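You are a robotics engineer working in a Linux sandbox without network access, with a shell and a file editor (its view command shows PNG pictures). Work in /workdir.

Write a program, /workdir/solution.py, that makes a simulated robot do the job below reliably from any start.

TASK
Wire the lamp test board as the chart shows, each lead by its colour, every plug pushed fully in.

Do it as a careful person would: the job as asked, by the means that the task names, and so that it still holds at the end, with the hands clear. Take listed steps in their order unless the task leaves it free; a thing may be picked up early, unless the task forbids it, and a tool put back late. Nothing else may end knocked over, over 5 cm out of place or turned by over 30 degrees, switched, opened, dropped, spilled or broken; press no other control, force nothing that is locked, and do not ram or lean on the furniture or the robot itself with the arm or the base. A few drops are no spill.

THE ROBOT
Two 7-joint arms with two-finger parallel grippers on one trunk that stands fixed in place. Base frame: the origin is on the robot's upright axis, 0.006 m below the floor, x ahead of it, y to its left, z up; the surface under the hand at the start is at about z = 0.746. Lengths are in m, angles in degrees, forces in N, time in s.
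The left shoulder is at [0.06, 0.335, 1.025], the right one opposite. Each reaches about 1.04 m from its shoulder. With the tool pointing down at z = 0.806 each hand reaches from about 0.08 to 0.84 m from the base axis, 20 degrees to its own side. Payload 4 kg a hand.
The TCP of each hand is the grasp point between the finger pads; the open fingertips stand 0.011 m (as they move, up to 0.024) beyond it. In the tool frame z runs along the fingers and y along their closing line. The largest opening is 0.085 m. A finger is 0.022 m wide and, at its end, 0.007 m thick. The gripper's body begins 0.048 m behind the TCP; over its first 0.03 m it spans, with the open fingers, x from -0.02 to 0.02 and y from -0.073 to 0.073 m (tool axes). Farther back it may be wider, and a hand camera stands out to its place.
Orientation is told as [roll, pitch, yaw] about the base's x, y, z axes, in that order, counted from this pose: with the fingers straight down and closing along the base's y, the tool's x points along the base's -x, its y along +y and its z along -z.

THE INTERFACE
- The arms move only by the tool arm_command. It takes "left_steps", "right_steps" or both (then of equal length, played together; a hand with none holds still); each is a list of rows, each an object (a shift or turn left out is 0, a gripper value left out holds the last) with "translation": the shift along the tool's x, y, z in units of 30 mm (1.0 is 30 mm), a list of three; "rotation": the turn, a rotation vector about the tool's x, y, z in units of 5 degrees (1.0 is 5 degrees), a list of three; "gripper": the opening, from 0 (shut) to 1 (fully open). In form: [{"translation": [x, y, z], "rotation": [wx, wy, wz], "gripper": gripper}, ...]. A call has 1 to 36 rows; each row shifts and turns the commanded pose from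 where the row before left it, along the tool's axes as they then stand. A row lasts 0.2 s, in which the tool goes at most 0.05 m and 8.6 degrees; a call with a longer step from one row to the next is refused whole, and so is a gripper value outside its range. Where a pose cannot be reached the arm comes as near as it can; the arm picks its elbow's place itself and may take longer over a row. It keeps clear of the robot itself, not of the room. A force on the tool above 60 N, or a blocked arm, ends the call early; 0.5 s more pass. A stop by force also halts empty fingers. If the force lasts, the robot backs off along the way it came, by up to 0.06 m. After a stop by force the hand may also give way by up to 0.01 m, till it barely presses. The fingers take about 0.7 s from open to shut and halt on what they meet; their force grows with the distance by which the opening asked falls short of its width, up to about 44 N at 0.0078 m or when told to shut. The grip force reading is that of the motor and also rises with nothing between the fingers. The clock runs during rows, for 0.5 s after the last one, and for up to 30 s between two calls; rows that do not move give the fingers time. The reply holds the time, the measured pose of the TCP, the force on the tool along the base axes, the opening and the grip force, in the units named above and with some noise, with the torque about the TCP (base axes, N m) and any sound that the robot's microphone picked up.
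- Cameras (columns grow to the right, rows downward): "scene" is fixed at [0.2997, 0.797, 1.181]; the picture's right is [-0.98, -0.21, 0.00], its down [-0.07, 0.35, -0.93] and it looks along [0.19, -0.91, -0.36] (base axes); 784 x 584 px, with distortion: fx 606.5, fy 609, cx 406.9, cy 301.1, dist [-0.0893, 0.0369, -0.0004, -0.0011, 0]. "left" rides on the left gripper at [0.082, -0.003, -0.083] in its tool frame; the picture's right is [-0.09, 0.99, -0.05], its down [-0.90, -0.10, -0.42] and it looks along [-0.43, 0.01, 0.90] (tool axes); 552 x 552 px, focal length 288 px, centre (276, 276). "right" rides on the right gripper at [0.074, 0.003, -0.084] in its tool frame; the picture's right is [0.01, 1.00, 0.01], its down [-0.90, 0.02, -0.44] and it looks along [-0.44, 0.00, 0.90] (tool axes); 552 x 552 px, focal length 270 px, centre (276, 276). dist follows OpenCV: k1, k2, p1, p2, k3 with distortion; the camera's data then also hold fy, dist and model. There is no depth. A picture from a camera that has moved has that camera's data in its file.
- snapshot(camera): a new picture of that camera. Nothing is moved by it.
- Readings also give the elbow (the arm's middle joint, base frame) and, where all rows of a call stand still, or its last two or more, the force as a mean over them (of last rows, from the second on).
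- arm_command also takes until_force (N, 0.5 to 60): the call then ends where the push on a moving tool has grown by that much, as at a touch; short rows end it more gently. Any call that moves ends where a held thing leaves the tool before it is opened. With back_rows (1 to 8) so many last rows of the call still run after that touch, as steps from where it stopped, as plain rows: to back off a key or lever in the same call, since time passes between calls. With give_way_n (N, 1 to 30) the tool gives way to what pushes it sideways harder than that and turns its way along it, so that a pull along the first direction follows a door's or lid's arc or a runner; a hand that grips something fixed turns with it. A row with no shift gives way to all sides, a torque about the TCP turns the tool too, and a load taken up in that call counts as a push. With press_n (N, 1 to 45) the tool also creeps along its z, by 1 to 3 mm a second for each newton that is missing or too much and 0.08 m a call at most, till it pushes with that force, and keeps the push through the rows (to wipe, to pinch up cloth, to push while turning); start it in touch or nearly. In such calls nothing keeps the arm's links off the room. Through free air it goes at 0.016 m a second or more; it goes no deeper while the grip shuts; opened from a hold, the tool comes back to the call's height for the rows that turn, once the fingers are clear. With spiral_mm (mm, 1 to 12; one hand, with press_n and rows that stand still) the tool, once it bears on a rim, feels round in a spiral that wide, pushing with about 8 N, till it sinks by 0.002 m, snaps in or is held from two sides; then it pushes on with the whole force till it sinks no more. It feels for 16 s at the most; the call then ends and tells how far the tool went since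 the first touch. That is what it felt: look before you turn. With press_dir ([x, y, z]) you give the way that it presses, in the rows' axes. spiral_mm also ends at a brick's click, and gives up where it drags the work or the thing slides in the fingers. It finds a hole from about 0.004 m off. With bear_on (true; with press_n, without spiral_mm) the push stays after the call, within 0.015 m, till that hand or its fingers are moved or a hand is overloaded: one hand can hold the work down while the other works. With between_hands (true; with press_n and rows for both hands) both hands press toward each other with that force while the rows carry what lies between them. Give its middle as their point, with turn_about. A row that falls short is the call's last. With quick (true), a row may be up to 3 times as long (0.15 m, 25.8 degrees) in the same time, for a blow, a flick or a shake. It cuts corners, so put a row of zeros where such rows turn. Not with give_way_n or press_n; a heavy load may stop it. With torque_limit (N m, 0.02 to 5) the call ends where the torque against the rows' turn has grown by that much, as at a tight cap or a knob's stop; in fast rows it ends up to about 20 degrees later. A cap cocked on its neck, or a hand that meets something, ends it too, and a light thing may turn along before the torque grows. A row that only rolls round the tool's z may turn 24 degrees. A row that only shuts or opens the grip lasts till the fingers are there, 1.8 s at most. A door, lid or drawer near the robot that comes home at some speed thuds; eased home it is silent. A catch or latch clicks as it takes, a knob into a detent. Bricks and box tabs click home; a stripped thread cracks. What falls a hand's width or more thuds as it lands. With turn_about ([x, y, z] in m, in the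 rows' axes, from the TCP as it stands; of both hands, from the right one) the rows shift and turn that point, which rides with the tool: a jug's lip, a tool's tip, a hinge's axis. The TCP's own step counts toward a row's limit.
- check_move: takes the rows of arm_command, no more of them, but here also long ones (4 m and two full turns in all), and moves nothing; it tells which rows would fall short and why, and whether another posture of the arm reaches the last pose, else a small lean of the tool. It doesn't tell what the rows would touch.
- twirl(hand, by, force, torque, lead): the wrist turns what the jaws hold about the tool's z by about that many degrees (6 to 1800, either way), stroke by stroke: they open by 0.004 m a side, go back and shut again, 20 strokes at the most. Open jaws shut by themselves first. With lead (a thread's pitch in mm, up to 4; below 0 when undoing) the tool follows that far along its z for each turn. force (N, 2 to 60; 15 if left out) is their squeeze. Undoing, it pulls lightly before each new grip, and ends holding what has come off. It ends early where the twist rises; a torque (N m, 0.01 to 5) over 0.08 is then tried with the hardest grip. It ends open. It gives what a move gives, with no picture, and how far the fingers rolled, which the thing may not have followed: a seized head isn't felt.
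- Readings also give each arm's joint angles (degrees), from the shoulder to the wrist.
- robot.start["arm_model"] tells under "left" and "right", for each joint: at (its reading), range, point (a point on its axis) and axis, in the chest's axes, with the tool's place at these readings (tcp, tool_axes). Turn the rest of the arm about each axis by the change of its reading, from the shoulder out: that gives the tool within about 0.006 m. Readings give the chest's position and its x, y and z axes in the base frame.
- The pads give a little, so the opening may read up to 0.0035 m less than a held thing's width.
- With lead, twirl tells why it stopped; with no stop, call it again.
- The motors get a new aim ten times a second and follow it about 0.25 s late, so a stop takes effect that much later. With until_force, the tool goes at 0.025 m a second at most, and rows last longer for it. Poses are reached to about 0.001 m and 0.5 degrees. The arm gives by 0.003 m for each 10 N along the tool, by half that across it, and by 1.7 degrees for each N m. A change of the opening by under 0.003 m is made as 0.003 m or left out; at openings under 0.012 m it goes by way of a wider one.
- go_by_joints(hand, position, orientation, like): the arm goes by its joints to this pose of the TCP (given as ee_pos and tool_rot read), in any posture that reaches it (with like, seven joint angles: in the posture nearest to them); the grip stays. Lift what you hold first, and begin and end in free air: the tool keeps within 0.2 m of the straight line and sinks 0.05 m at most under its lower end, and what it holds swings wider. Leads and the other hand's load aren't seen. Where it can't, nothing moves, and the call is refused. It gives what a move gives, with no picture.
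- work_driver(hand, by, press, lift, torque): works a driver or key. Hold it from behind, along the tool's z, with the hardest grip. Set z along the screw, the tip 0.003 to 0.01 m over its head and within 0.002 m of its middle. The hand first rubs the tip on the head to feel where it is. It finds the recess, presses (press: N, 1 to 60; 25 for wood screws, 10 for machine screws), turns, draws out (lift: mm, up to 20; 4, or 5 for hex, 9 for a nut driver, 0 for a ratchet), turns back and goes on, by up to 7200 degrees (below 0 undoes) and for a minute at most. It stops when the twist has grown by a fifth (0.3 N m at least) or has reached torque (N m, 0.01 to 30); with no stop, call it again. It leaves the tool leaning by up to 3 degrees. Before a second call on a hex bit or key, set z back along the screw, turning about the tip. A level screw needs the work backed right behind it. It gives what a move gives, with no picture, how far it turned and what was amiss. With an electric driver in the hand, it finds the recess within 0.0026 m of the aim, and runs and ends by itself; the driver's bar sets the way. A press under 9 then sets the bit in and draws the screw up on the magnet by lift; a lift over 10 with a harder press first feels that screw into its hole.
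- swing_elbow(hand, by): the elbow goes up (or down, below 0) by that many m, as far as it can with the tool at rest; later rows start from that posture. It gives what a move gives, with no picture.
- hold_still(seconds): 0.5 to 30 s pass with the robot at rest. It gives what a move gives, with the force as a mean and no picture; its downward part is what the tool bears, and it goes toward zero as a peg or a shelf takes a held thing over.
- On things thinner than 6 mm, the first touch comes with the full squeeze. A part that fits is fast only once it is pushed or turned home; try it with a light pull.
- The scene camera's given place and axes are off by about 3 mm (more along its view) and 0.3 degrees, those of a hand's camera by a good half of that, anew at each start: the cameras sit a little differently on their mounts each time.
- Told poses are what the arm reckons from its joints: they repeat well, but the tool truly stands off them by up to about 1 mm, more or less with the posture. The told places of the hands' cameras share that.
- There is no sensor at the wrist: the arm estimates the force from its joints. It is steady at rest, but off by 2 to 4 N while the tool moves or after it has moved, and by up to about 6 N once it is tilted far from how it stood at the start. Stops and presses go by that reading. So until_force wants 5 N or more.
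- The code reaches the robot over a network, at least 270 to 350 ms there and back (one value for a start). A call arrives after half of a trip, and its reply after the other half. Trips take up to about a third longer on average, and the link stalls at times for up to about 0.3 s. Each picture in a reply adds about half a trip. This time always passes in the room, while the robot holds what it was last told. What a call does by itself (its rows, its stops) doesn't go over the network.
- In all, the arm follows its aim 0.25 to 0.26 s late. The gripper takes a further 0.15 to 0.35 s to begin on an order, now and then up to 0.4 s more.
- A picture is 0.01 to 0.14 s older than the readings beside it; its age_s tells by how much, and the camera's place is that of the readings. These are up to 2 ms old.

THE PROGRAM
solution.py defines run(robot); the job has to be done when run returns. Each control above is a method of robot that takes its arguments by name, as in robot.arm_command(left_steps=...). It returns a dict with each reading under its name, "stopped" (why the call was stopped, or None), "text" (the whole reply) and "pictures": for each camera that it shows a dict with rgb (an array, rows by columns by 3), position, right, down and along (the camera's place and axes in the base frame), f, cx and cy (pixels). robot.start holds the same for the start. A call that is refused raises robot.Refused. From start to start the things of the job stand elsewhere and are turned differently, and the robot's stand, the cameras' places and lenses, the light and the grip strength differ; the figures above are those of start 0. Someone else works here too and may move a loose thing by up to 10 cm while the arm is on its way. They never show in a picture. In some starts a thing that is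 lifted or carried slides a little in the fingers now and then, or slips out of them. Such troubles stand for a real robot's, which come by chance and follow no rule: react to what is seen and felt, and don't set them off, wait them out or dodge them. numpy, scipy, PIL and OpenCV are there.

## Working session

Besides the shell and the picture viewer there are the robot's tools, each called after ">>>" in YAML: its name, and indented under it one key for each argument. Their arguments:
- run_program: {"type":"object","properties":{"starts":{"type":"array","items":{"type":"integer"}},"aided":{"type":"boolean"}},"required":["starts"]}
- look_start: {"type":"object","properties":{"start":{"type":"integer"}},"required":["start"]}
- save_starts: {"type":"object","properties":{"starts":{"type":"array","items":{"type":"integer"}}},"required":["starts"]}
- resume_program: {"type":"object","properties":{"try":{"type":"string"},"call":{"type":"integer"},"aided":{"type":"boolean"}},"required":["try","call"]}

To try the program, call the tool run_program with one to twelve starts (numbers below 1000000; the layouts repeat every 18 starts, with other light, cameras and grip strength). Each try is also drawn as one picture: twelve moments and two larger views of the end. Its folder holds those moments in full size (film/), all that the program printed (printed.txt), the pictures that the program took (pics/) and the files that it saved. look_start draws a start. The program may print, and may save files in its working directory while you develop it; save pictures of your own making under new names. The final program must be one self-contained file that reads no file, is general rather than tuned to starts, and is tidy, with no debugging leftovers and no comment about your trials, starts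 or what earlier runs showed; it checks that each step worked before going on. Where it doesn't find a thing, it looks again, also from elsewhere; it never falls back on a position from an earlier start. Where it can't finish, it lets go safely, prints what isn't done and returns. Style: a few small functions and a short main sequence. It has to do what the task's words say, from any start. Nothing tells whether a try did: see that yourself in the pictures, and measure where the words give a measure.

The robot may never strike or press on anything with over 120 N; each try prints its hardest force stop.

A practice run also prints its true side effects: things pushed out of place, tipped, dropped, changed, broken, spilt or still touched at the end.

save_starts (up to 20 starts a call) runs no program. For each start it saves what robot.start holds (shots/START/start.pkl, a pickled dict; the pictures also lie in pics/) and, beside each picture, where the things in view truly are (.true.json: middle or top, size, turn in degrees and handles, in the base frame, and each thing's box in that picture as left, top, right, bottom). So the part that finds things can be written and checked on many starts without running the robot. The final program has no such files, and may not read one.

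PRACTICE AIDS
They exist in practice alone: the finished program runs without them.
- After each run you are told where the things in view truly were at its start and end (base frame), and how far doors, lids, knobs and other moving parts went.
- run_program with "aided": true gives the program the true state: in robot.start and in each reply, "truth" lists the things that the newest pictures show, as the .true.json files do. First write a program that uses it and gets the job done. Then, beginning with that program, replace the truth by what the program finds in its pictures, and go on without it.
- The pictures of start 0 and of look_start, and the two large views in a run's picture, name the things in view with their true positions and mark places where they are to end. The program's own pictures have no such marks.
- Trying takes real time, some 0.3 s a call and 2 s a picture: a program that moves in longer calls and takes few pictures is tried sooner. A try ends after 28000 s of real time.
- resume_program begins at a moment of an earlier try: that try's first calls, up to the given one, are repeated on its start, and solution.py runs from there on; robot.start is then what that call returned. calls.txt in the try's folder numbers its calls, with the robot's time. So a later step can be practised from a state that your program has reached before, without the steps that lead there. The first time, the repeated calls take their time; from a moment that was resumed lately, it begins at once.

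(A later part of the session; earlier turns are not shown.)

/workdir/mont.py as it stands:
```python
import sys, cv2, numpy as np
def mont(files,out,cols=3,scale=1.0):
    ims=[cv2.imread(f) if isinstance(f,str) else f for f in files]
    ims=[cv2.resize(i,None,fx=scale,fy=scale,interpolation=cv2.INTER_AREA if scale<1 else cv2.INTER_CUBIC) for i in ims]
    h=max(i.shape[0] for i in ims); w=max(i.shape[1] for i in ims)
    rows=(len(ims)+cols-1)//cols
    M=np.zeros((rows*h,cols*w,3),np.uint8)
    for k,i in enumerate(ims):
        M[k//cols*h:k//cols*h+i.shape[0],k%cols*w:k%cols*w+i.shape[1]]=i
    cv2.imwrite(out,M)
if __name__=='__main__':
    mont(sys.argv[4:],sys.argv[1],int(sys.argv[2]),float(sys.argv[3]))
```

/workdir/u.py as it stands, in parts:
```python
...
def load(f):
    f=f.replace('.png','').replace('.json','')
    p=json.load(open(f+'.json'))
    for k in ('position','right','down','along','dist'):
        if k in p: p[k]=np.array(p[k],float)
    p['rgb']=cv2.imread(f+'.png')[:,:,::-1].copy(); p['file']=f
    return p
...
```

>>> run_program:
  starts: [1,4,5,14,17,10]

```text
start 1: the program ran to its end; ended at 13 s after 9 calls; force stops 0; side effects: none; picture: runs/007_start1/film.png
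truly, at the start (base frame, m): red lead middle [0.546, 0.192, 0.744]; red plug middle [0.664, 0.182, 0.747], turned -107.0 degrees; red plug middle [0.569, 0.088, 0.747], turned -130.0 degrees; green lead middle [0.504, 0.117, 0.747]; green plug middle [0.59, 0.046, 0.748], turned -124.0 degrees; green plug middle [0.481, 0.019, 0.747], turned -170.0 degrees; white lead middle [0.435, -0.011, 0.744]; white plug middle [0.518, -0.055, 0.747], turned -134.0 degrees; white plug middle [0.511, -0.071, 0.747], turned -114.0 degrees; yellow lead middle [0.452, -0.159, 0.744]; yellow plug middle [0.545, -0.112, 0.747], turned -77.0 degrees; yellow plug middle [0.549, -0.19, 0.747], turned -92.0 degrees; purple lead middle [0.405, -0.225, 0.744]; purple plug middle [0.494, -0.274, 0.747], turned -131.0 degrees; purple plug middle [0.474, -0.276, 0.747], turned -114.0 degrees; orange lead middle [0.368, -0.377, 0.744]
truly, at the end (base frame, m): red lead middle [0.546, 0.192, 0.744]; red plug middle [0.664, 0.182, 0.747], turned -107.0 degrees; red plug middle [0.569, 0.088, 0.747], turned -130.0 degrees; green lead middle [0.504, 0.117, 0.747]; green plug middle [0.59, 0.046, 0.748], turned -124.0 degrees; green plug middle [0.481, 0.019, 0.747], turned -170.0 degrees; white lead middle [0.435, -0.011, 0.744]; white plug middle [0.518, -0.055, 0.747], turned -134.0 degrees; white plug middle [0.511, -0.071, 0.747], turned -114.0 degrees; yellow lead middle [0.452, -0.159, 0.744]; yellow plug middle [0.545, -0.112, 0.747], turned -77.0 degrees; yellow plug middle [0.549, -0.19, 0.747], turned -92.0 degrees; purple lead middle [0.405, -0.225, 0.744]; purple plug middle [0.494, -0.274, 0.747], turned -131.0 degrees; purple plug middle [0.474, -0.276, 0.747], turned -114.0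 degrees; orange lead middle [0.368, -0.377, 0.744]
[0.4304, 0.1495, 1.0001] [0.43, -0.1498, 0.9999]
[0.5504, 0.0212, 1.1295] [-0.2, -72.1, 0.4] [51.5, 17.6, -7.6, 112.4, 97.2, 56.4, 53.6]

start 4: the program ran to its end; ended at 13 s after 9 calls; force stops 0; side effects: none; picture: runs/007_start4/film.png
truly, at the start (base frame, m): red lead middle [0.624, 0.284, 0.743]; red plug middle [0.72, 0.241, 0.747], turned -127.0 degrees; red plug middle [0.671, 0.198, 0.747], turned -136.0 degrees; green lead middle [0.494, 0.168, 0.743]; green plug middle [0.57, 0.118, 0.747], turned -153.0 degrees; green plug middle [0.559, 0.095, 0.747], turned -139.0 degrees; white lead middle [0.36, 0.024, 0.743]; white plug middle [0.452, 0.015, 0.747], turned -108.0 degrees; white plug middle [0.442, -0.044, 0.747], turned -109.0 degrees; yellow lead middle [0.391, -0.093, 0.743]; yellow plug middle [0.49, -0.087, 0.747], turned -101.0 degrees; yellow plug middle [0.481, -0.133, 0.747], turned -101.0 degrees; purple lead middle [0.441, -0.181, 0.743]; purple plug middle [0.537, -0.149, 0.747], turned -79.0 degrees; purple plug middle [0.536, -0.192, 0.747], turned -84.0 degrees; orange lead middle [0.285, -0.315, 0.743]
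truly, at the end (base frame, m): red lead middle [0.624, 0.284, 0.743]; red plug middle [0.72, 0.241, 0.747], turned -127.0 degrees; red plug middle [0.671, 0.198, 0.747], turned -136.0 degrees; green lead middle [0.494, 0.168, 0.743]; green plug middle [0.57, 0.118, 0.747], turned -153.0 degrees; green plug middle [0.559, 0.095, 0.747], turned -139.0 degrees; white lead middle [0.36, 0.024, 0.743]; white plug middle [0.452, 0.015, 0.747], turned -108.0 degrees; white plug middle [0.442, -0.044, 0.747], turned -109.0 degrees; yellow lead middle [0.391, -0.093, 0.743]; yellow plug middle [0.49, -0.087, 0.747], turned -101.0 degrees; yellow plug middle [0.481, -0.133, 0.747], turned -101.0 degrees; purple lead middle [0.441, -0.181, 0.743]; purple plug middle [0.537, -0.149, 0.747], turned -79.0 degrees; purple plug middle [0.536, -0.192, 0.747], turned -84.0 degrees; orange lead middle [0.285, -0.315, 0.743]
[0.4307, 0.1498, 1.0] [0.4301, -0.1501, 0.9998]
[0.5501, 0.0206, 1.13] [0.6, -72.1, -0.5] [46.6, 18.1, -14.0, 112.0, 97.8, 58.5, 54.3]

start 5: the program ran to its end; ended at 13 s after 9 calls; force stops 0; side effects: none; picture: runs/007_start5/film.png
truly, at the start (base frame, m): red lead middle [0.505, 0.155, 0.737]; red plug middle [0.598, 0.168, 0.74], turned -94.0 degrees; red plug middle [0.6, 0.133, 0.74], turned -105.0 degrees; green lead middle [0.438, 0.067, 0.737]; green plug middle [0.522, 0.106, 0.74], turned -107.0 degrees; green plug middle [0.538, 0.036, 0.74], turned -93.0 degrees; white lead middle [0.385, -0.065, 0.737]; white plug middle [0.461, -0.018, 0.74], turned -63.0 degrees; white plug middle [0.489, -0.059, 0.74], turned -76.0 degrees; yellow lead middle [0.45, -0.152, 0.738]; yellow plug middle [0.531, -0.145, 0.74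], turned -107.0 degrees; yellow plug middle [0.542, -0.126, 0.741], turned -95.0 degrees; purple lead middle [0.363, -0.17, 0.737]; purple plug middle [0.437, -0.245, 0.74], turned -126.0 degrees; purple plug middle [0.372, -0.257, 0.74], turned -149.0 degrees; orange lead middle [0.362, -0.297, 0.737]
truly, at the end (base frame, m): red lead middle [0.505, 0.155, 0.737]; red plug middle [0.598, 0.168, 0.74], turned -94.0 degrees; red plug middle [0.6, 0.133, 0.74], turned -105.0 degrees; green lead middle [0.438, 0.067, 0.737]; green plug middle [0.522, 0.106, 0.74], turned -107.0 degrees; green plug middle [0.538, 0.036, 0.74], turned -93.0 degrees; white lead middle [0.385, -0.065, 0.737]; white plug middle [0.461, -0.018, 0.74], turned -63.0 degrees; white plug middle [0.489, -0.059, 0.74], turned -76.0 degrees; yellow lead middle [0.45, -0.152, 0.738]; yellow plug middle [0.531, -0.145, 0.74], turned -107.0 degrees; yellow plug middle [0.542, -0.126, 0.741], turned -95.0 degrees; purple lead middle [0.363, -0.17, 0.737]; purple plug middle [0.437, -0.245, 0.74], turned -126.0 degrees; purple plug middle [0.372, -0.257, 0.74], turned -149.0 degrees; orange lead middle [0.362, -0.297, 0.737]
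[0.4299, 0.1499, 0.9999] [0.4311, -0.1503, 1.0001]
[0.5504, 0.0191, 1.1307] [-1.1, -72.0, 1.1] [56.4, 17.3, -1.4, 112.2, 96.3, 54.2, 53.5]

start 14: the program ran to its end; ended at 13 s after 9 calls; force stops 0; side effects: none; picture: runs/007_start14/film.png
truly, at the start (base frame, m): red lead middle [0.418, 0.499, 0.734]; red plug middle [0.521, 0.526, 0.738], turned -89.0 degrees; red plug middle [0.502, 0.465, 0.738], turned -75.0 degrees; green lead middle [0.456, 0.389, 0.734]; green plug middle [0.536, 0.44, 0.738], turned -70.0 degrees; green plug middle [0.554, 0.395, 0.738], turned -100.0 degrees; white lead middle [0.454, 0.267, 0.734]; white plug middle [0.52, 0.311, 0.738], turned -72.0 degrees; white plug middle [0.55, 0.315, 0.738], turned -49.0 degrees; yellow lead middle [0.423, 0.142, 0.734]; yellow plug middle [0.529, 0.178, 0.738], turned -79.0 degrees; yellow plug middle [0.495, 0.156, 0.738], turned -56.0 degrees; purple lead middle [0.523, 0.104, 0.737]; purple plug middle [0.623, 0.116, 0.738], turned -128.0 degrees; purple plug middle [0.592, 0.04, 0.738], turned -76.0 degrees; orange lead middle [0.413, 0.047, 0.734]
truly, at the end (base frame, m): red lead middle [0.418, 0.499, 0.734]; red plug middle [0.521, 0.526, 0.738], turned -89.0 degrees; red plug middle [0.502, 0.465, 0.738], turned -75.0 degrees; green lead middle [0.456, 0.389, 0.734]; green plug middle [0.536, 0.44, 0.738], turned -70.0 degrees; green plug middle [0.554, 0.395, 0.738], turned -100.0 degrees; white lead middle [0.454, 0.267, 0.734]; white plug middle [0.52, 0.311, 0.738], turned -72.0 degrees; white plug middle [0.55, 0.315, 0.738], turned -49.0 degrees; yellow lead middle [0.423, 0.142, 0.734]; yellow plug middle [0.529, 0.178, 0.738], turned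 -79.0 degrees; yellow plug middle [0.495, 0.156, 0.738], turned -56.0 degrees; purple lead middle [0.523, 0.104, 0.737]; purple plug middle [0.623, 0.116, 0.738], turned -128.0 degrees; purple plug middle [0.592, 0.04, 0.738], turned -76.0 degrees; orange lead middle [0.413, 0.047, 0.734]
[0.4297, 0.15, 0.9996] [0.4302, -0.1498, 0.9993]
[0.5504, 0.0202, 1.1315] [0.2, -72.0, -0.2] [96.3, 87.5, 133.7, 113.6, -95.4, 61.3, -156.2]

start 17: the program ran to its end; ended at 12 s after 9 calls; force stops 0; side effects: none; picture: runs/007_start17/film.png
truly, at the start (base frame, m): red lead middle [0.299, 0.321, 0.736]; red plug middle [0.399, 0.339, 0.74], turned -79.0 degrees; red plug middle [0.38, 0.256, 0.74], turned -117.0 degrees; green lead middle [0.346, 0.225, 0.736]; green plug middle [0.446, 0.238, 0.74], turned -92.0 degrees; green plug middle [0.436, 0.216, 0.74], turned -80.0 degrees; white lead middle [0.454, 0.165, 0.736]; white plug middle [0.549, 0.2, 0.74], turned -90.0 degrees; white plug middle [0.543, 0.098, 0.74], turned -115.0 degrees; yellow lead middle [0.399, 0.051, 0.736]; yellow plug middle [0.492, 0.062, 0.74], turned -100.0 degrees; yellow plug middle [0.495, 0.04, 0.74], turned -82.0 degrees; purple lead middle [0.476, -0.011, 0.736]; purple plug middle [0.57, 0.008, 0.74], turned -91.0 degrees; purple plug middle [0.572, -0.016, 0.74], turned -78.0 degrees; orange lead middle [0.468, -0.173, 0.736]
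truly, at the end (base frame, m): red lead middle [0.299, 0.321, 0.736]; red plug middle [0.399, 0.339, 0.74], turned -79.0 degrees; red plug middle [0.38, 0.256, 0.74], turned -117.0 degrees; green lead middle [0.346, 0.225, 0.736]; green plug middle [0.446, 0.238, 0.74], turned -92.0 degrees; green plug middle [0.436, 0.216, 0.74], turned -80.0 degrees; white lead middle [0.454, 0.165, 0.736]; white plug middle [0.549, 0.2, 0.74], turned -90.0 degrees; white plug middle [0.543, 0.098, 0.74], turned -115.0 degrees; yellow lead middle [0.399, 0.051, 0.736]; yellow plug middle [0.492, 0.062, 0.74], turned -100.0 degrees; yellow plug middle [0.495, 0.04, 0.74], turned -82.0 degrees; purple lead middle [0.476, -0.011, 0.736]; purple plug middle [0.57, 0.008, 0.74], turned -91.0 degrees; purple plug middle [0.572, -0.016, 0.74], turned -78.0 degrees; orange lead middle [0.468, -0.173, 0.736]
[0.4299, 0.1495, 1.0003] [0.4288, -0.1501, 0.9997]
[0.5503, 0.02, 1.13] [-0.2, -71.9, 0.1] [96.1, 87.9, 134.0, 113.7, -95.7, 61.8, -156.3]

start 10: the program ran to its end; ended at 13 s after 9 calls; force stops 0; side effects: none; picture: runs/007_start10/film.png
truly, at the start (base frame, m): red lead middle [0.401, 0.443, 0.736]; red plug middle [0.495, 0.461, 0.739], turned -103.0 degrees; red plug middle [0.499, 0.422, 0.739], turned -86.0 degrees; green lead middle [0.442, 0.344, 0.736]; green plug middle [0.543, 0.357, 0.739], turned -90.0 degrees; green plug middle [0.528, 0.291, 0.739], turned -109.0 degrees; white lead middle [0.411, 0.153, 0.736]; white plug middle [0.479, 0.228, 0.739], turned -59.0 degrees; white plug middle [0.52, 0.151, 0.739], turned -79.0 degrees; yellow lead middle [0.401, 0.085, 0.736]; yellow plug middle [0.496, 0.132, 0.739], turned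 -73.0 degrees; yellow plug middle [0.496, 0.065, 0.739], turned -82.0 degrees; purple lead middle [0.461, -0.023, 0.736]; purple plug middle [0.534, 0.03, 0.739], turned -72.0 degrees; purple plug middle [0.562, 0.005, 0.739], turned -66.0 degrees; orange lead middle [0.468, -0.114, 0.736]
truly, at the end (base frame, m): red lead middle [0.401, 0.443, 0.736]; red plug middle [0.495, 0.461, 0.739], turned -103.0 degrees; red plug middle [0.499, 0.422, 0.739], turned -86.0 degrees; green lead middle [0.442, 0.344, 0.736]; green plug middle [0.543, 0.357, 0.739], turned -90.0 degrees; green plug middle [0.528, 0.291, 0.739], turned -109.0 degrees; white lead middle [0.411, 0.153, 0.736]; white plug middle [0.479, 0.228, 0.739], turned -59.0 degrees; white plug middle [0.52, 0.151, 0.739], turned -79.0 degrees; yellow lead middle [0.401, 0.085, 0.736]; yellow plug middle [0.496, 0.132, 0.739], turned -73.0 degrees; yellow plug middle [0.496, 0.065, 0.739], turned -82.0 degrees; purple lead middle [0.461, -0.023, 0.736]; purple plug middle [0.534, 0.03, 0.739], turned -72.0 degrees; purple plug middle [0.562, 0.005, 0.739], turned -66.0 degrees; orange lead middle [0.468, -0.114, 0.736]
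[0.43, 0.1493, 1.0] [0.4301, -0.15, 1.0011]
[0.5498, 0.0191, 1.1292] [0.1, -71.8, 0.0] [96.9, 87.2, 132.8, 113.6, -94.9, 60.3, -156.4]
```

```bash
cd /workdir; ls runs/007_start1/pics/*.png; python3 - <<'E'
from u import *
fs=[]
for s in (1,4,5,14,17):
    fs+=sorted(glob.glob(f'runs/007_start{s}/pics/*.png'))[3:]
mont([cv2.imread(f)[:440][::-1,::-1] for f in fs],'v/a.png',4,0.8)
import pickle
for s in range(18):
    st=pickle.load(open(f'/workdir/shots/{s}/start.pkl','rb'));print(s,st['left_joint angles'],st['right_joint angles'])
E
```

```text
runs/007_start1/pics/000_left.png
runs/007_start1/pics/000_right.png
runs/007_start1/pics/000_scene.png
runs/007_start1/pics/005_left.png
runs/007_start1/pics/006_right.png
runs/007_start1/pics/010_left.png
runs/007_start1/pics/011_right.png
0 [4.0, 19.7, -33.4, 82.6, 10.8, 81.0, 142.5] [-47.5, 21.9, -89.7, 83.2, 22.0, 96.2, 140.2]
1 [20.4, 22.3, -19.7, 65.6, 7.4, 93.3, 141.9] [109.4, -27.6, 79.8, 86.5, 27.4, 97.6, 153.2]
2 [4.8, 18.4, -31.9, 78.2, 9.6, 86.1, 144.0] [-26.9, 14.9, -61.1, 78.6, 13.0, 93.8, 147.5]
3 [122.8, -34.5, 79.7, 84.3, 34.6, 100.5, 142.0] [18.5, 22.1, -20.5, 74.5, 7.6, 84.8, 141.8]
4 [13.3, 21.1, -25.0, 78.8, 8.8, 82.1, 142.0] [34.3, 27.9, 65.8, 82.5, -25.3, 85.7, -149.1]
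5 [34.6, 17.6, -11.4, 85.5, 3.5, 77.2, 133.8] [28.4, 28.4, 64.7, 79.1, -25.6, 88.0, -145.5]
6 [-39.1, 31.0, -94.2, 86.0, 31.1, 95.5, 127.6] [14.4, 19.1, -22.0, 73.0, 7.0, 89.2, 144.7]
7 [2.4, 17.6, -31.7, 85.6, 9.3, 79.4, 145.3] [-28.5, 23.5, -75.1, 81.3, 22.6, 92.2, 135.6]
8 [7.9, 19.1, -30.5, 71.7, 9.6, 91.6, 143.3] [-48.2, 33.3, -84.6, 90.8, 33.3, 86.3, 142.2]
9 [131.7, -34.1, 93.7, 91.9, 34.1, 86.3, 140.2] [-22.9, 22.9, -68.4, 81.2, 21.2, 89.9, 136.1]
10 [30.6, 25.1, 55.5, 84.8, -20.6, 80.8, -154.4] [42.7, 15.8, -0.1, 75.7, 0.0, 88.3, 137.3]
11 [0.1, 17.4, -36.2, 77.5, 10.2, 88.3, 144.7] [-15.9, 30.0, -53.3, 78.5, 23.8, 83.2, 143.6]
12 [1.6, 17.7, -35.3, 75.3, 10.1, 90.2, 144.3] [-3.9, 18.3, -41.9, 78.2, 12.1, 88.0, 143.0]
13 [4.0, 17.9, -32.0, 77.8, 9.3, 86.8, 144.8] [-37.2, 31.1, -73.3, 87.1, 29.9, 83.9, 142.9]
14 [27.0, 20.2, 57.5, 93.7, -17.5, 75.7, -146.7] [15.6, 25.2, -26.5, 80.7, 11.2, 76.7, 137.5]
15 [-43.8, 39.2, -82.9, 82.6, 38.9, 91.3, 143.9] [43.9, 17.1, 0.2, 75.3, -0.1, 87.6, 136.3]
16 [6.8, 19.4, -30.9, 77.7, 9.8, 85.6, 142.9] [-26.0, 22.0, -69.2, 84.5, 20.5, 87.5, 137.4]
17 [57.9, 21.1, 79.6, 84.3, -20.8, 91.6, -159.8] [-5.9, 19.2, -44.0, 83.3, 13.2, 82.8, 141.8]
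```

View /workdir/v/a.png

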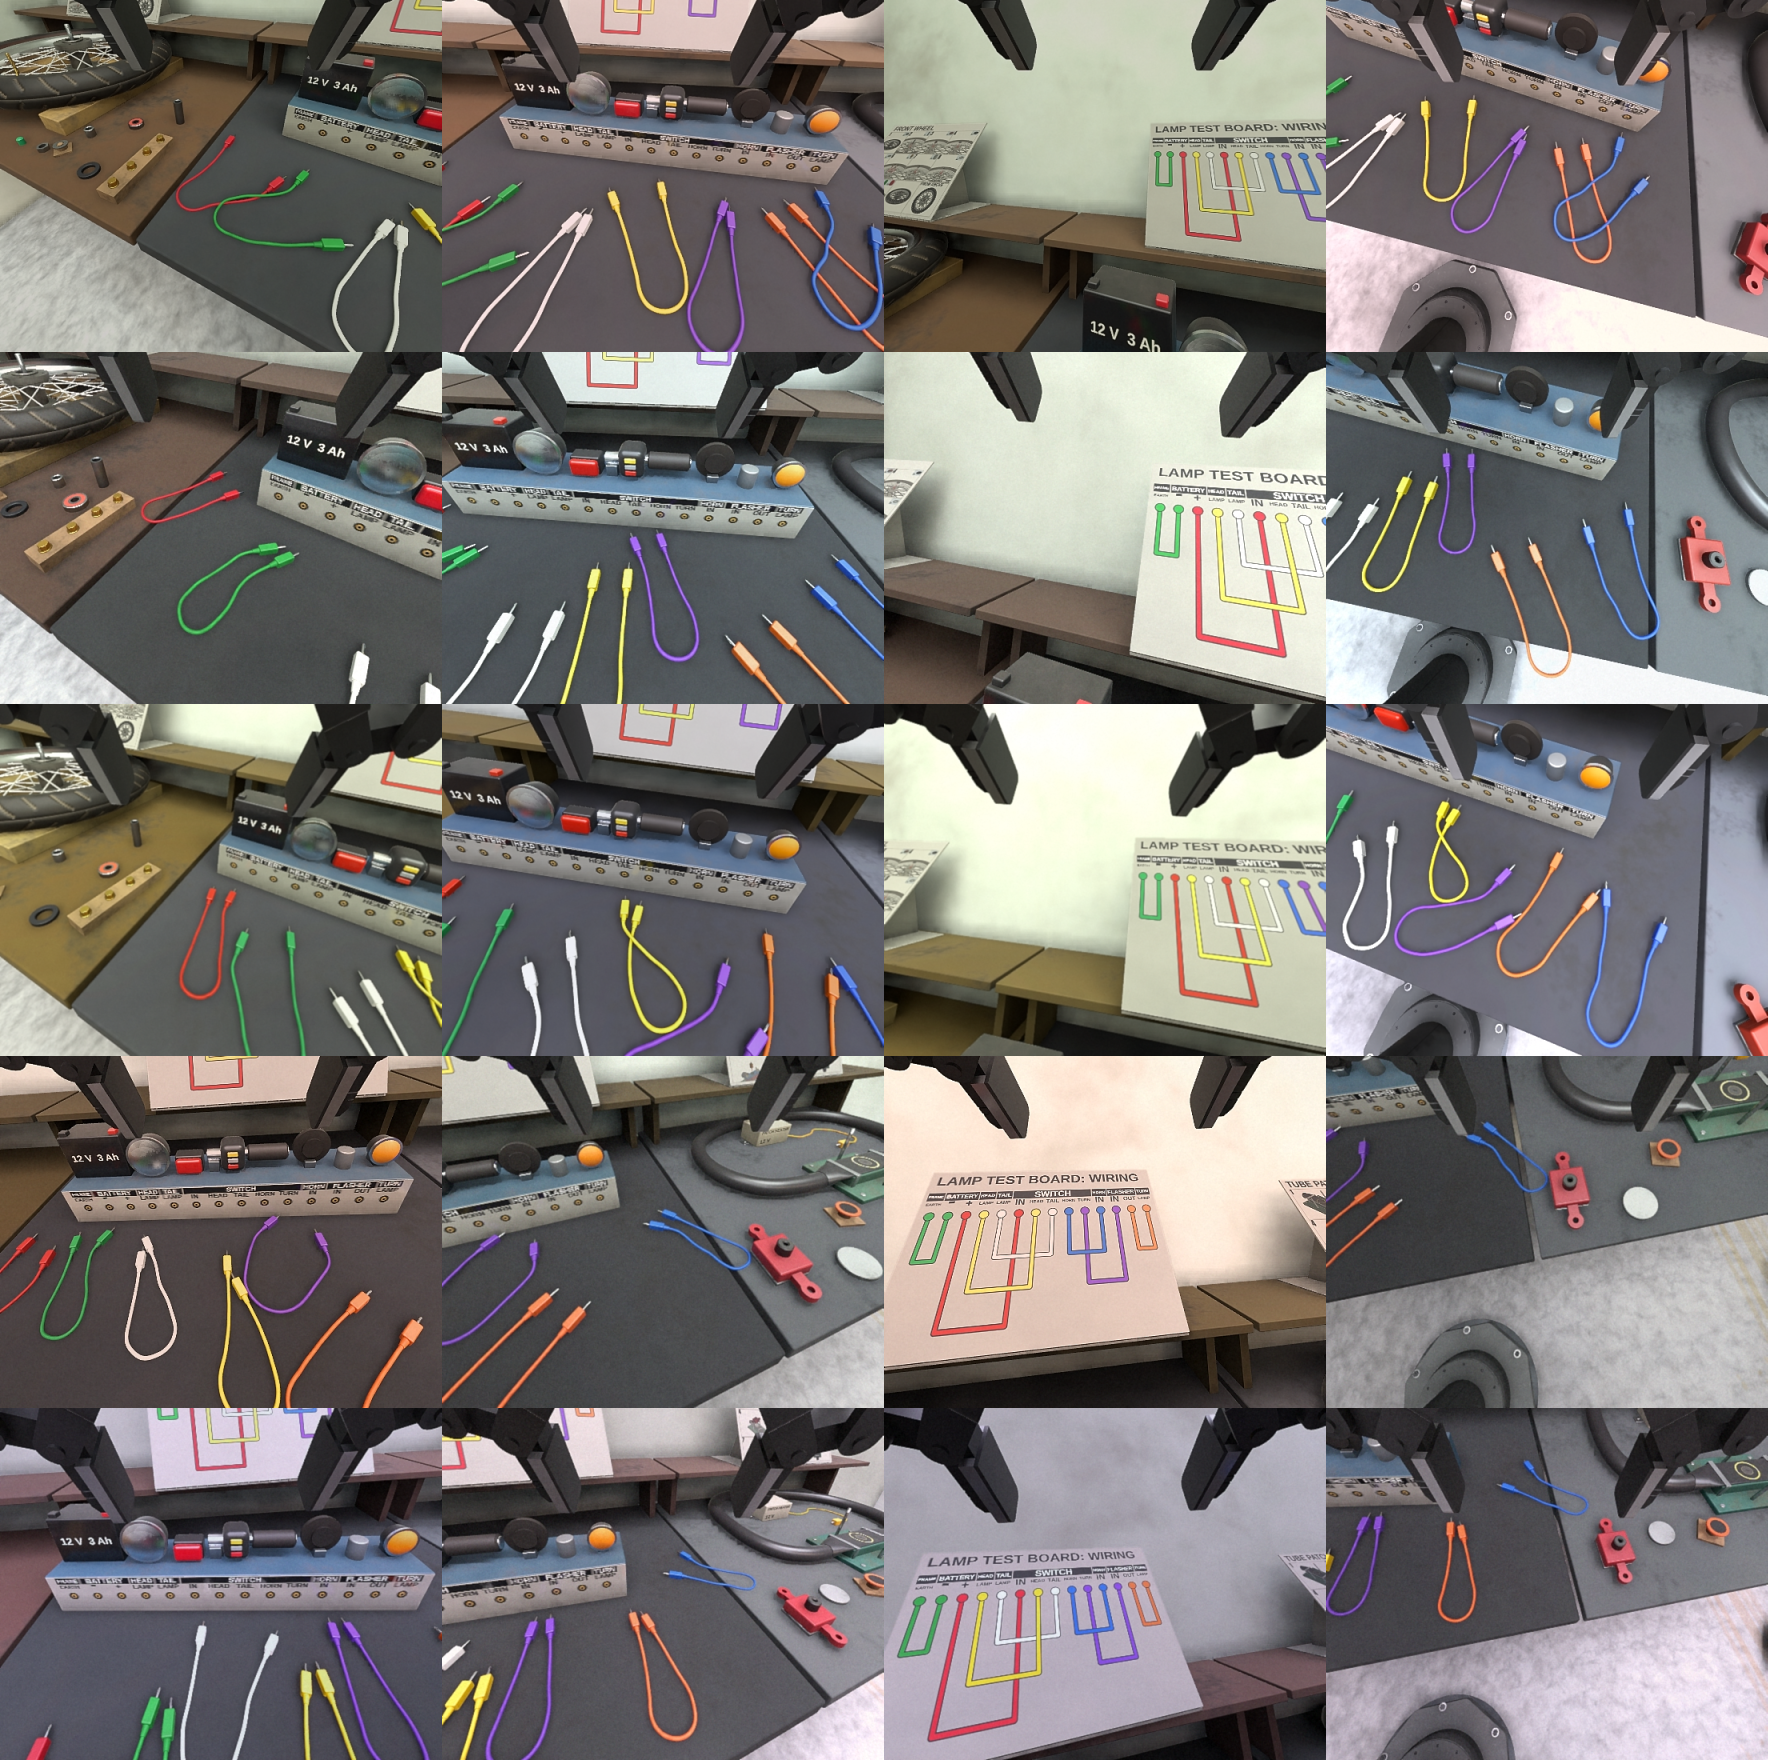

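```bash
cd /workdir; cat > kin.py <<'E'
import pickle, numpy as np
from scipy.spatial.transform import Rotation as Rot
from scipy.optimize import least_squares
M=pickle.load(open('/workdir/shots/0/start.pkl','rb'))['arm_model']
R0=np.diag([-1.,1,-1])
def rot(r,p,y): return Rot.from_euler('xyz',[r,p,y],degrees=True).as_matrix()@R0
def fk(h,q):
    m=M[h];p=np.array(m['tcp']);R=np.array(m['tool_axes']).T;e=np.array(m['point'][3])
    for i in range(6,-1,-1):
        Q=Rot.from_rotvec(np.radians(q[i]-m['at'][i])*np.array(m['axis'][i])).as_matrix();c=np.array(m['point'][i])
        p=c+Q@(p-c);R=Q@R
        if i<3:e=c+Q@(e-c)
    return p+[0,0,1.025],R,e+[0,0,1.025]
def ik(h,p,R,q0):
    def f(q):
        a,B,_=fk(h,q);return np.r_[(a-p)*1000,Rot.from_matrix(B@R.T).as_rotvec()*300,(q-q0)*0.01]
    return least_squares(f,np.array(q0,float)).x
if __name__=='__main__':
    for h,s in(('left',1),('right',-1)):
        for p,r in(([0.48,0.22,1.02],(0,-20,0)),([0.45,0.17,1.0],(0,-30,5)),([0.56,0.1,0.8],(0,-25,0)),([0.45,0.3,0.77],(0,-25,-40)),([0.4,0.34,0.77],(0,-20,10))):
            q=ik(h,np.array(p)*[1,s,1],rot(r[0],r[1],r[2]*s),[-35,40,-80,110,60,55,100]);print(h,p,r,q.round(),fk(h,q)[2].round(2))
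E
python3 kin.py
cat > t_sock.py <<'E'
from u import *
def socket_spots(rgb):
    f=cv2.GaussianBlur(rgb.astype(np.float32),(0,0),0.7)
    out=[]
    for size in (15,25,41):
        k=cv2.getStructuringElement(cv2.MORPH_ELLIPSE,(size,size))
        ground=cv2.morphologyEx(f,cv2.MORPH_CLOSE,k)
        rel=f/(ground+1)
        n,lab,st,cen=cv2.connectedComponentsWithStats((rel[...,2]<0.72).astype(np.uint8))
        for i in range(1,n):
            x,y,w,h,a=st[i]
            if not(size/3<w<=size and 0.35*w<h<1.6*w and a>0.5*w*h): continue
            r=rel[y:y+h,x:x+w][lab[y:y+h,x:x+w]==i]
            warm=np.percentile(r[:,0]-r[:,2],80)
            g=ground[y+h//2,x+w//2]
            if warm>0.15 and g.min()>0.7*g.max() and all(np.hypot(*(cen[i]-o))>4 for o in out): out.append(cen[i])
    return np.array(out).reshape(-1,2)
ims=[]
for s in (1,4,5,14,17,10):
    for f in sorted(glob.glob(f'runs/007_start{s}/pics/*.png'))[3:5]:
        p=load(f);o=socket_spots(p['rgb']);im=p['rgb'][:,:,::-1].copy()
        for c in o: cv2.circle(im,tuple(np.round(c).astype(int)),10,(0,255,0),1)
        ims.append(im[60:330][::-1,::-1])
mont(ims,'v/a.png',3,1)
E
python3 t_sock.py
```

```text
left [0.48, 0.22, 1.02] (0, -20, 0) [-41.  34. -92. 107.  54.  68. 114.] [0.23 0.49 1.38]
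left [0.45, 0.17, 1.0] (0, -30, 5) [-29.  24. -84. 118.  61.  58.  89.] [0.2  0.42 1.41]
left [0.56, 0.1, 0.8] (0, -25, 0) [ -4.  59. -61. 107.  93.  59.  78.] [0.42 0.37 1.25]
left [0.45, 0.3, 0.77] (0, -25, -40) [-54.  64. -69. 134. 106.  38. 132.] [0.27 0.64 1.21]
left [0.4, 0.34, 0.77] (0, -20, 10) [-43.  63. -72. 144. 108.  65.  64.] [0.33 0.59 1.22]
right [0.48, 0.22, 1.02] (0, -20, 0) [-41.  34. -92. 107.  54.  68. 114.] [ 0.23 -0.49  1.38]
right [0.45, 0.17, 1.0] (0, -30, 5) [-29.  24. -84. 118.  61.  58.  89.] [ 0.2  -0.42  1.41]
right [0.56, 0.1, 0.8] (0, -25, 0) [ -4.  59. -61. 107.  93.  59.  78.] [ 0.42 -0.37  1.25]
right [0.45, 0.3, 0.77] (0, -25, -40) [-54.  64. -69. 134. 106.  38. 132.] [ 0.27 -0.64  1.21]
right [0.4, 0.34, 0.77] (0, -20, 10) [-43.  63. -72. 144. 108.  65.  64.] [ 0.33 -0.59  1.22]
```

View /workdir/v/a.png

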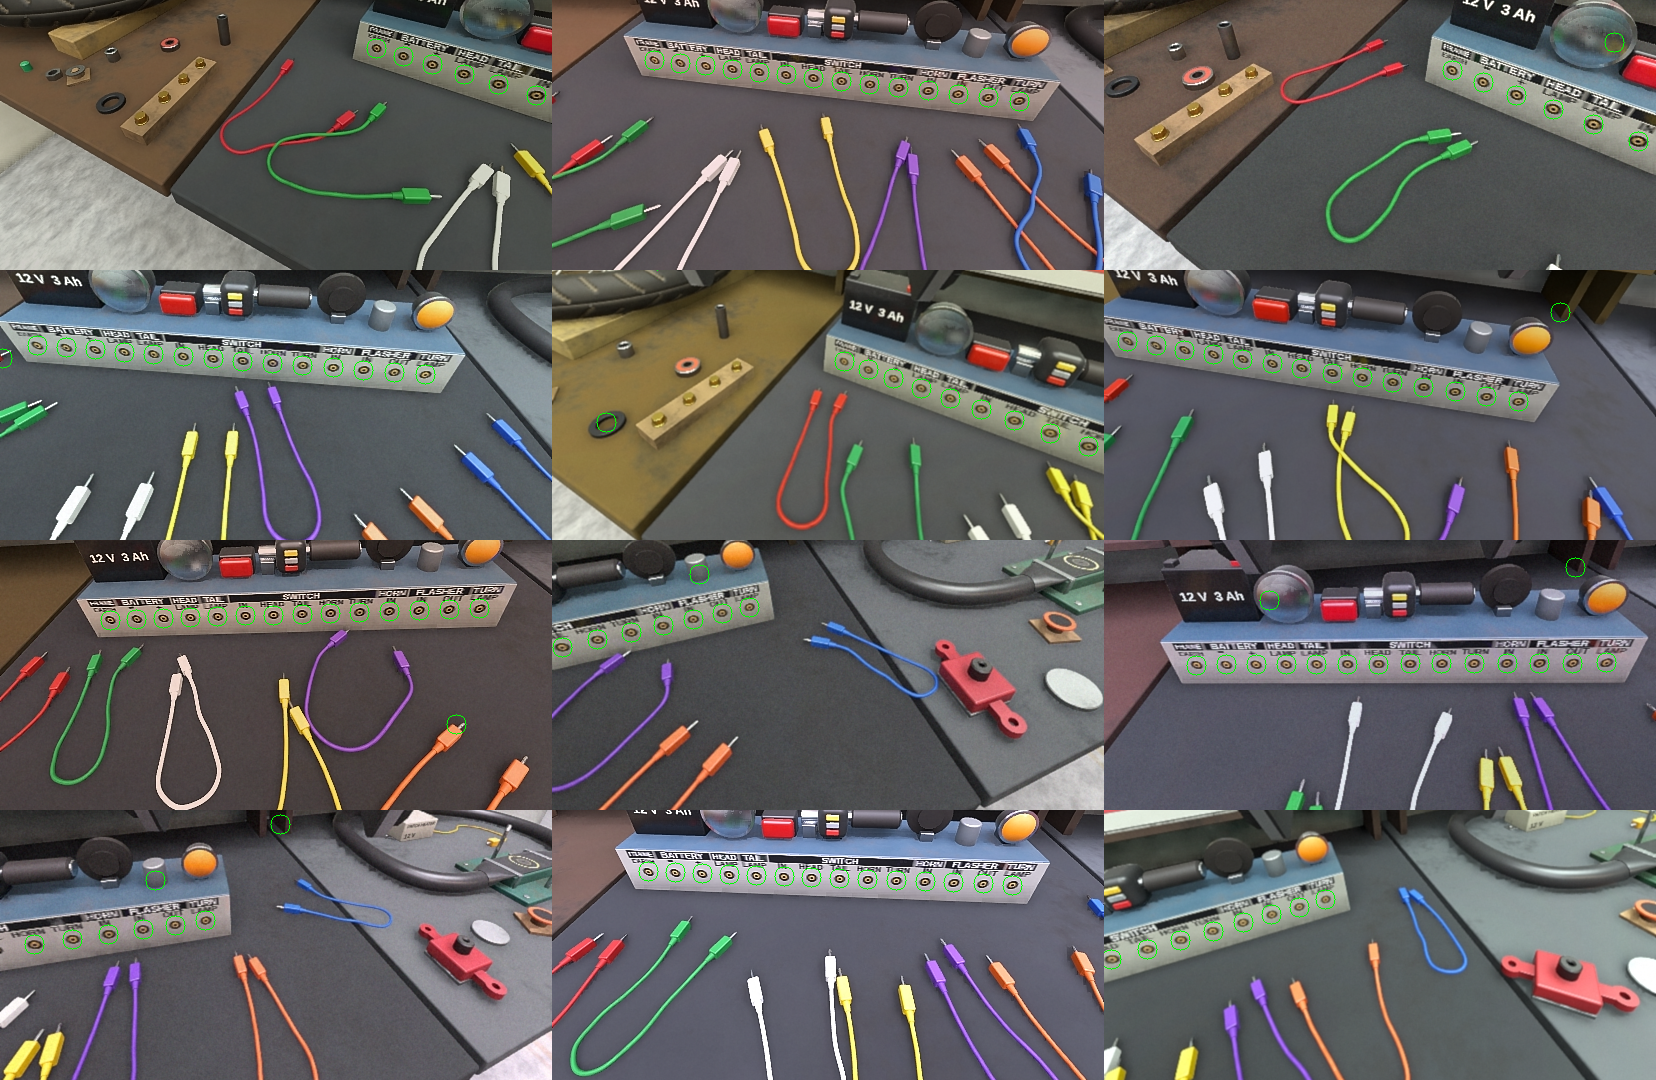

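```bash
cd /workdir; mkdir -p src; cat > src/a_head.py <<'E'
"""Wires the lamp test board as its chart shows.

The hand cameras find the row of sockets, read the chart and map the leads. Each plug is then
located in three pictures, taken where the fingers have room, measured in the hand and pushed
home. A plug that can't be taken cleanly is first moved to a free spot.

Unless said otherwise, places are in the board's frame: the origin lies on the mat under the
middle of the socket row, x points into the board, y to the left and z up. Lengths are in m and
angles in degrees. A pose is a 4 x 4 matrix; a hand's pose is that of its fingertips.
"""
from functools import lru_cache
from itertools import product

import cv2
import numpy as np
from scipy import ndimage
from scipy.optimize import least_squares
from scipy.spatial import cKDTree
from scipy.spatial.transform import Rotation

HUES = {"red": 0, "orange": 21, "yellow": 53, "green": 135, "blue": 217, "purple": 270}
COLOURS = [*HUES, "white"]

# Nominal shapes of the board and the plugs; the measured socket spacing scales them.
SOCKETS = 14
SPACING = 0.0413
SOCKET_HEIGHT = 0.037
FACE_HEIGHT = 0.076
HALF_LENGTH = 0.0135
HALF_WIDTH = 0.006
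PIN = 0.014
BOOT = 0.010
CORD_RADIUS = 0.0023

# The robot.
FULL_OPENING = 0.085
FINGERTIP = 0.0238
HALF_FINGER = 0.011
WRIST = 0.333
ELBOW_OUT = [-41, 34, -92, 107, 54, 68, 114]


class Trouble(Exception):
    """A step did not work."""


# ---------------------------------------------------------------- geometry

def frame(place=(0, 0, 0), turn=np.eye(3)):
    pose = np.eye(4)
    pose[:3, :3], pose[:3, 3] = turn, place
    return pose


def heading(yaw, rise=0.0, roll=0.0):
    """Axes whose x points toward yaw and rises by rise; takes arrays too."""
    angles = np.stack(np.broadcast_arrays(roll, np.negative(rise), yaw), -1)
    return Rotation.from_euler("xyz", angles, degrees=True).as_matrix()


def hand_pose(place, lean, yaw=0.0, roll=0.0):
    """Fingers down, with their tips swung toward yaw by lean."""
    return frame(place, heading(yaw, lean, roll) * [-1, 1, -1])


def shifted(pose, shift):
    return frame(shift) @ pose


def out_of(pose, points):
    return np.asarray(points) @ pose[:3, :3].T + pose[:3, 3]


def into(pose, points):
    return (np.asarray(points) - pose[:3, 3]) @ pose[:3, :3]


def unit(vectors):
    return vectors / (np.linalg.norm(vectors, axis=-1, keepdims=True) + 1e-12)


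def grid(*axes):
    return np.stack(np.meshgrid(*axes, indexing="ij"), -1)


def ramp(value, zero, one):
    return np.clip((value - zero) / (one - zero), 0, 1)


class Picture:
    """A hand camera's picture, and the camera's pose in the frame that it is used in."""

    def __init__(self, data):
        self.rgb = data["rgb"].astype(np.float32)
        self.focal = data["f"]
        self.centre = np.array([data["cx"], data["cy"]]) - 0.5
        axes = np.column_stack([data["right"], data["down"], data["along"]])
        self.told = self.pose = frame(data["position"], Rotation.from_matrix(axes).as_matrix())

    def project(self, points):
        local = into(self.pose, points)
        return local[..., :2] / np.maximum(local[..., 2:], 1e-3) * self.focal + self.centre

    def meet(self, pixels, axis, level):
        """Where the pixels' rays meet the plane on which that coordinate has that level."""
        flat = (pixels - self.centre) / self.focal
        rays = flat @ self.pose[:3, :2].T + self.pose[:3, 2]
        eye = self.pose[:3, 3]
        return eye + rays * ((level - eye[axis]) / (rays[..., axis, None] + 1e-12))

    def sample(self, layer, points, order=1, outside=0):
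        pixels = self.project(points)
        return ndimage.map_coordinates(layer, [pixels[..., 1], pixels[..., 0]], order=order, cval=outside)

    def colours_at(self, points):
        return np.stack([self.sample(self.rgb[..., i], points) for i in range(3)], -1)


# ---------------------------------------------------------------- the hands

class Hand:
    """An arm with its gripper and camera. Until the board is found, it works in the base frame."""

    def __init__(self, robot, name):
        self.robot, self.name = robot, name
        self.side = 1 if name == "left" else -1
        self.reply = robot.start
        self.board = np.eye(4)
        self.mount_error = np.eye(4)
        self.balance = np.ones(3, np.float32)
        self.aim = self.tcp()

    def read(self, what):
        return np.array(self.reply[f"{self.name}_{what}"])

    def tcp(self):
        roll, pitch, yaw = self.read("tool_rot")
        return hand_pose(self.read("ee_pos"), -pitch, yaw, roll)

    def pose(self):
        return np.linalg.inv(self.board) @ self.tcp() @ frame([0, 0, FINGERTIP])

    def rows(self, poses, step):
        """Rows that lead through the poses, and the TCP's pose after them."""
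        rows, now = [], self.aim
        for pose in poses:
            goal = self.board @ pose @ frame([0, 0, -FINGERTIP])
            shift = goal[:3, 3] - now[:3, 3]
            turn = Rotation.from_matrix(now[:3, :3].T @ goal[:3, :3]).as_rotvec(degrees=True)
            count = int(max(np.linalg.norm(shift) / step, np.linalg.norm(turn) / 7)) + 1
            for i in range(count):
                axes = now[:3, :3] @ Rotation.from_rotvec(turn * i / count, degrees=True).as_matrix()
                rows.append({"translation": (shift @ axes / count / 0.03).tolist(),
                             "rotation": (turn / count / 5).tolist()})
            now = goal
        return rows, now

    def command(self, rows, **options):
        self.reply = self.robot.arm_command(**{f"{self.name}_steps": rows}, **options)

    def move(self, *poses, step=0.04, opening=None, **options):
        """Goes through the poses; tells whether it came to the last one."""
        rows, goal = self.rows(poses, step)
        if opening is not None:
            rows[0]["gripper"] = opening / FULL_OPENING
        for first in range(0, len(rows), 36):
            self.command(rows[first:first + 36], **options)
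            if self.reply["stopped"]:
                break
        miss = np.linalg.inv(goal) @ self.tcp()
        turn = Rotation.from_matrix(miss[:3, :3]).as_rotvec()
        arrived = (not self.reply["stopped"] and np.linalg.norm(miss[:3, 3]) < 0.004
                   and np.linalg.norm(turn) < 0.06)
        # The joints stick a little, so the reading corrects the reckoned aim only in part.
        share = 0.3 if arrived else 1.0
        self.aim = goal @ frame(miss[:3, 3] * share, Rotation.from_rotvec(turn * share).as_matrix())
        return arrived

    def go(self, *poses, **options):
        if not self.move(*poses, **options):
            raise Trouble(f"the {self.name} hand did not arrive")

    def grip(self, opening):
        self.command([{"gripper": opening / FULL_OPENING}])
        return float(self.read("gripper_width"))

    def unwind(self):
        """Takes the elbow-out posture, in which the wrist can turn far both ways."""
        self.reply = self.robot.go_by_joints(hand=self.name, position=[0.46, 0.26 * self.side, 1.08],
                                             orientation=[0, -20, 0], like=ELBOW_OUT)
        self.aim = self.tcp()

    def park(self):
        rest = np.linalg.inv(self.board) @ hand_pose([0.43, 0.48 * self.side, 1.04], 20, 30 * self.side)
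        if np.linalg.norm(rest[:3, 3] - self.pose()[:3, 3]) > 0.02:
            self.move(self.risen(0.2), rest)

    def risen(self, height):
        """The present pose, drawn away from the board and up to at least that height."""
        x, _, z = self.pose()[:3, 3]
        climb = max(height - z, 0)
        return shifted(self.pose(), [-np.clip(x + 0.07, 0, climb / 2), 0, climb])

    def look(self):
        picture = Picture(self.robot.snapshot(camera=self.name)["pictures"][self.name])
        picture.pose = np.linalg.inv(self.board) @ picture.told @ self.mount_error
        picture.rgb *= self.balance
        return picture


E
cat > src/b_board.py <<'E'
# ---------------------------------------------------------------- the board

def socket_spots(picture):
    """Pixels at the middles of round, brassy spots on a pale ground."""
    rgb = cv2.GaussianBlur(picture.rgb, (0, 0), 0.7)
    spots = []
    for size in (41, 25, 15):
        disc = cv2.getStructuringElement(cv2.MORPH_ELLIPSE, (size, size))
        ground = cv2.morphologyEx(rgb, cv2.MORPH_CLOSE, disc)
        shade = rgb / (ground + 1)
        count, blobs, boxes, middles = cv2.connectedComponentsWithStats(np.uint8(shade[..., 2] < 0.72))
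        for i in range(1, count):
            x, y, w, h, area = boxes[i]
            if not (size / 3 < w <= size and 0.35 * w < h < 1.6 * w and area > 0.5 * w * h):
                continue
            inside = shade[y:y + h, x:x + w][blobs[y:y + h, x:x + w] == i]
            around = ground[y + h // 2, x + w // 2]
            brassy = np.percentile(inside[:, 0] - inside[:, 2], 80) > 0.15
            whole = min(x, y) > 0 and max(x + w, y + h) < len(rgb)
            new = all(np.linalg.norm(middles[i] - spot) > 4 for spot in spots)
            if brassy and whole and new and around.min() > 0.7 * around.max():
                spots.append(middles[i])
    return np.reshape(spots, (-1, 2))


def socket_places(scale):
    across = ((SOCKETS - 1) / 2 - np.arange(SOCKETS)) * SPACING
    return grid([0.0], across, [SOCKET_HEIGHT]).reshape(-1, 3) * scale


def fit_row(views):
    """The board's pose in the base frame and its scale, if the views show the whole row."""
    best, found = 0, None
    for level in np.arange(0.75, 0.815, 0.003):
        points = np.vstack([picture.meet(spots, 2, level) for picture, spots in views])
        for left, right in product(points, repeat=2):
            span = left - right
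            scale = np.linalg.norm(span) / (SPACING * (SOCKETS - 1))
            if not (0.88 < scale < 1.1 and span[1] > abs(span[0])):
                continue
            gaps = np.linalg.norm(np.linspace(left, right, SOCKETS)[:, None] - points, axis=2)
            score = ramp(gaps, 0.008, 0).sum()
            if (gaps.min(1) < 0.007).sum() >= SOCKETS - 2 and score > best:
                foot = (left + right) / 2 - [0, 0, SOCKET_HEIGHT * scale]
                best, found = score, (frame(foot, heading(np.degrees(np.arctan2(-span[0], span[1])))), scale)
    return found


def find_board(hands):
    views = []
    for place, lean, yaw in [([0.44, 0.17, 1.0], 28, 5), ([0.42, 0.28, 1.04], 24, 10),
                             ([0.48, 0.14, 0.97], 32, -15), ([0.44, 0.34, 0.98], 30, 0)]:
        for hand in hands:
            hand.move(hand_pose(np.multiply(place, [1, hand.side, 1]), lean, yaw * hand.side))
        for hand in hands:
            picture = hand.look()
            views.append((picture, socket_spots(picture)))
        found = fit_row(views[-4:])
        if found:
            return found
    raise Trouble("the row of sockets was not found")


def calibrate(hand, scale):
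    """Fits the board's pose, as this arm reckons it, and its camera's mounting and colour cast."""
    middle = np.clip(into(hand.board, [0.55, 0.2 * hand.side, 0])[1], -0.17, 0.17)
    views = []
    for x, y, z, lean, yaw, roll in [(-0.10, 0, 0.15, 25, 0, 0), (-0.08, 0.05, 0.11, 25, -35, 0),
                                     (-0.05, 0, 0.12, 5, 0, -15), (-0.05, 0, 0.08, 22, 0, 0),
                                     (-0.07, 0, 0.08, 42, 0, 0), (-0.08, -0.05, 0.11, 25, 35, 0)]:
        hand.move(hand_pose([x, middle + y * hand.side, z], lean, yaw * hand.side, roll * hand.side))
        picture = hand.look()
        views.append((picture, socket_spots(picture)))

    def model(change):
        return (hand.board @ frame(change[:3], heading(np.degrees(change[3]))), scale + change[4],
                frame(change[5:8], Rotation.from_rotvec(change[8:]).as_matrix()))

    def misses(change):
        """For each spot, its way in pixels to the nearest socket of the model."""
        board, size, mount_error = model(change)
        ways = []
        for picture, spots in views:
            picture.pose = np.linalg.inv(board) @ picture.told @ mount_error
            sockets = picture.project(socket_places(size))
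            ways.append(sockets[cKDTree(sockets).query(spots)[1]] - spots)
        return np.vstack(ways)

    change = np.zeros(11)
    for limit in (25, 5, 2):
        near = np.linalg.norm(misses(change), axis=1) < limit
        change = least_squares(lambda c: np.r_[misses(c)[near].ravel(), c[5:8] / 0.003, c[8:] / 0.005],
                               change, loss="soft_l1", x_scale=0.001).x
    if near.sum() < 15:
        raise Trouble("too few sockets were seen from close by")
    hand.board, scale, hand.mount_error = model(change)
    face = views[0][0].colours_at(socket_places(scale) * [1, 1, 0.5])
    face = np.median(face[face.min(1) > 0], axis=0)
    hand.balance = hand.balance * face.mean() / face
    log("calib", hand.name, near.sum(), len(near), misses(change)[near].std().round(2), (change * 1000).round(1), hand.board[:3, 3].round(4), round(scale, 4), face)
    return scale


E
cat > src/dev.py <<'E'
import pickle as _pk, time as _tm
np.set_printoptions(suppress=True, linewidth=200, precision=4)
_LOG = open("log.txt", "w"); _PICS = []; _STATE = {}
def log(*a):
    print(f"[p{len(_PICS)}]", *a, file=_LOG, flush=True)
_look = Hand.look
def _dev_look(self):
    p = _look(self)
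    _PICS.append(dict(hand=self.name, pose=p.pose, told=p.told, balance=self.balance, tip=self.pose(), board=self.board, mount=self.mount_error, width=float(self.read("gripper_width"))))
    p.index = len(_PICS) - 1
    _pk.dump((_PICS, _STATE), open("meta.pkl", "wb"))
    return p
Hand.look = _dev_look
_cmd = Hand.command
def _dev_cmd(self, rows, **o):
    _cmd(self, rows, **o)
    r = self.reply
    extra = [x for x in r["text"].split("\n") if not x.startswith(("left", "right", "chest", "time"))]
    log("   cmd", r["time_s"], self.name[0], len(rows), o or "", (self.pose()[:3, 3] * 1000).round(1), self.read("tool_rot"), "F", (self.read("ft_force") @ self.board[:3, :3]).round(0), "w", self.read("gripper_width"), "q", self.read("joint angles").round().astype(int), [e[:110] for e in extra] or "")
Hand.command = _dev_cmd
E
cat > src/probe1.py <<'E'
def run(robot):
    hands=[Hand(robot,n) for n in ("left","right")]
    for h in hands:
        h.unwind(); log(h.read("joint angles"), h.reply["time_s"])
    board,scale=find_board(hands)
    log(board[:3,3],np.degrees(np.arctan2(board[1,0],board[0,0])),scale)
    for h in hands: h.board=board
    for h,o in (hands,hands[::-1]):
        o.park()
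        _STATE['scale']=calibrate(h,scale)
        for y in (0.1,0.36):
            yy=into(h.board,[0.5,y*h.side,0])[1]
            h.move(h.risen(0.15),hand_pose([-0.12,yy,0.22],4)); h.look()
        if (board[1,3]>0)==(h.side>0):
            h.move(hand_pose([-0.03,0,0.36],65)); h.look()
            h.move(hand_pose([-0.12,0,0.22],4))
    log(robot.check_move(right_steps=[{"rotation":[0,0,-30]}]))
    log(robot.check_move(right_steps=[{"rotation":[0,0,3]}]))
E
cat src/a_head.py src/b_board.py src/dev.py src/probe1.py > solution.py
```

```text
(no output)
```

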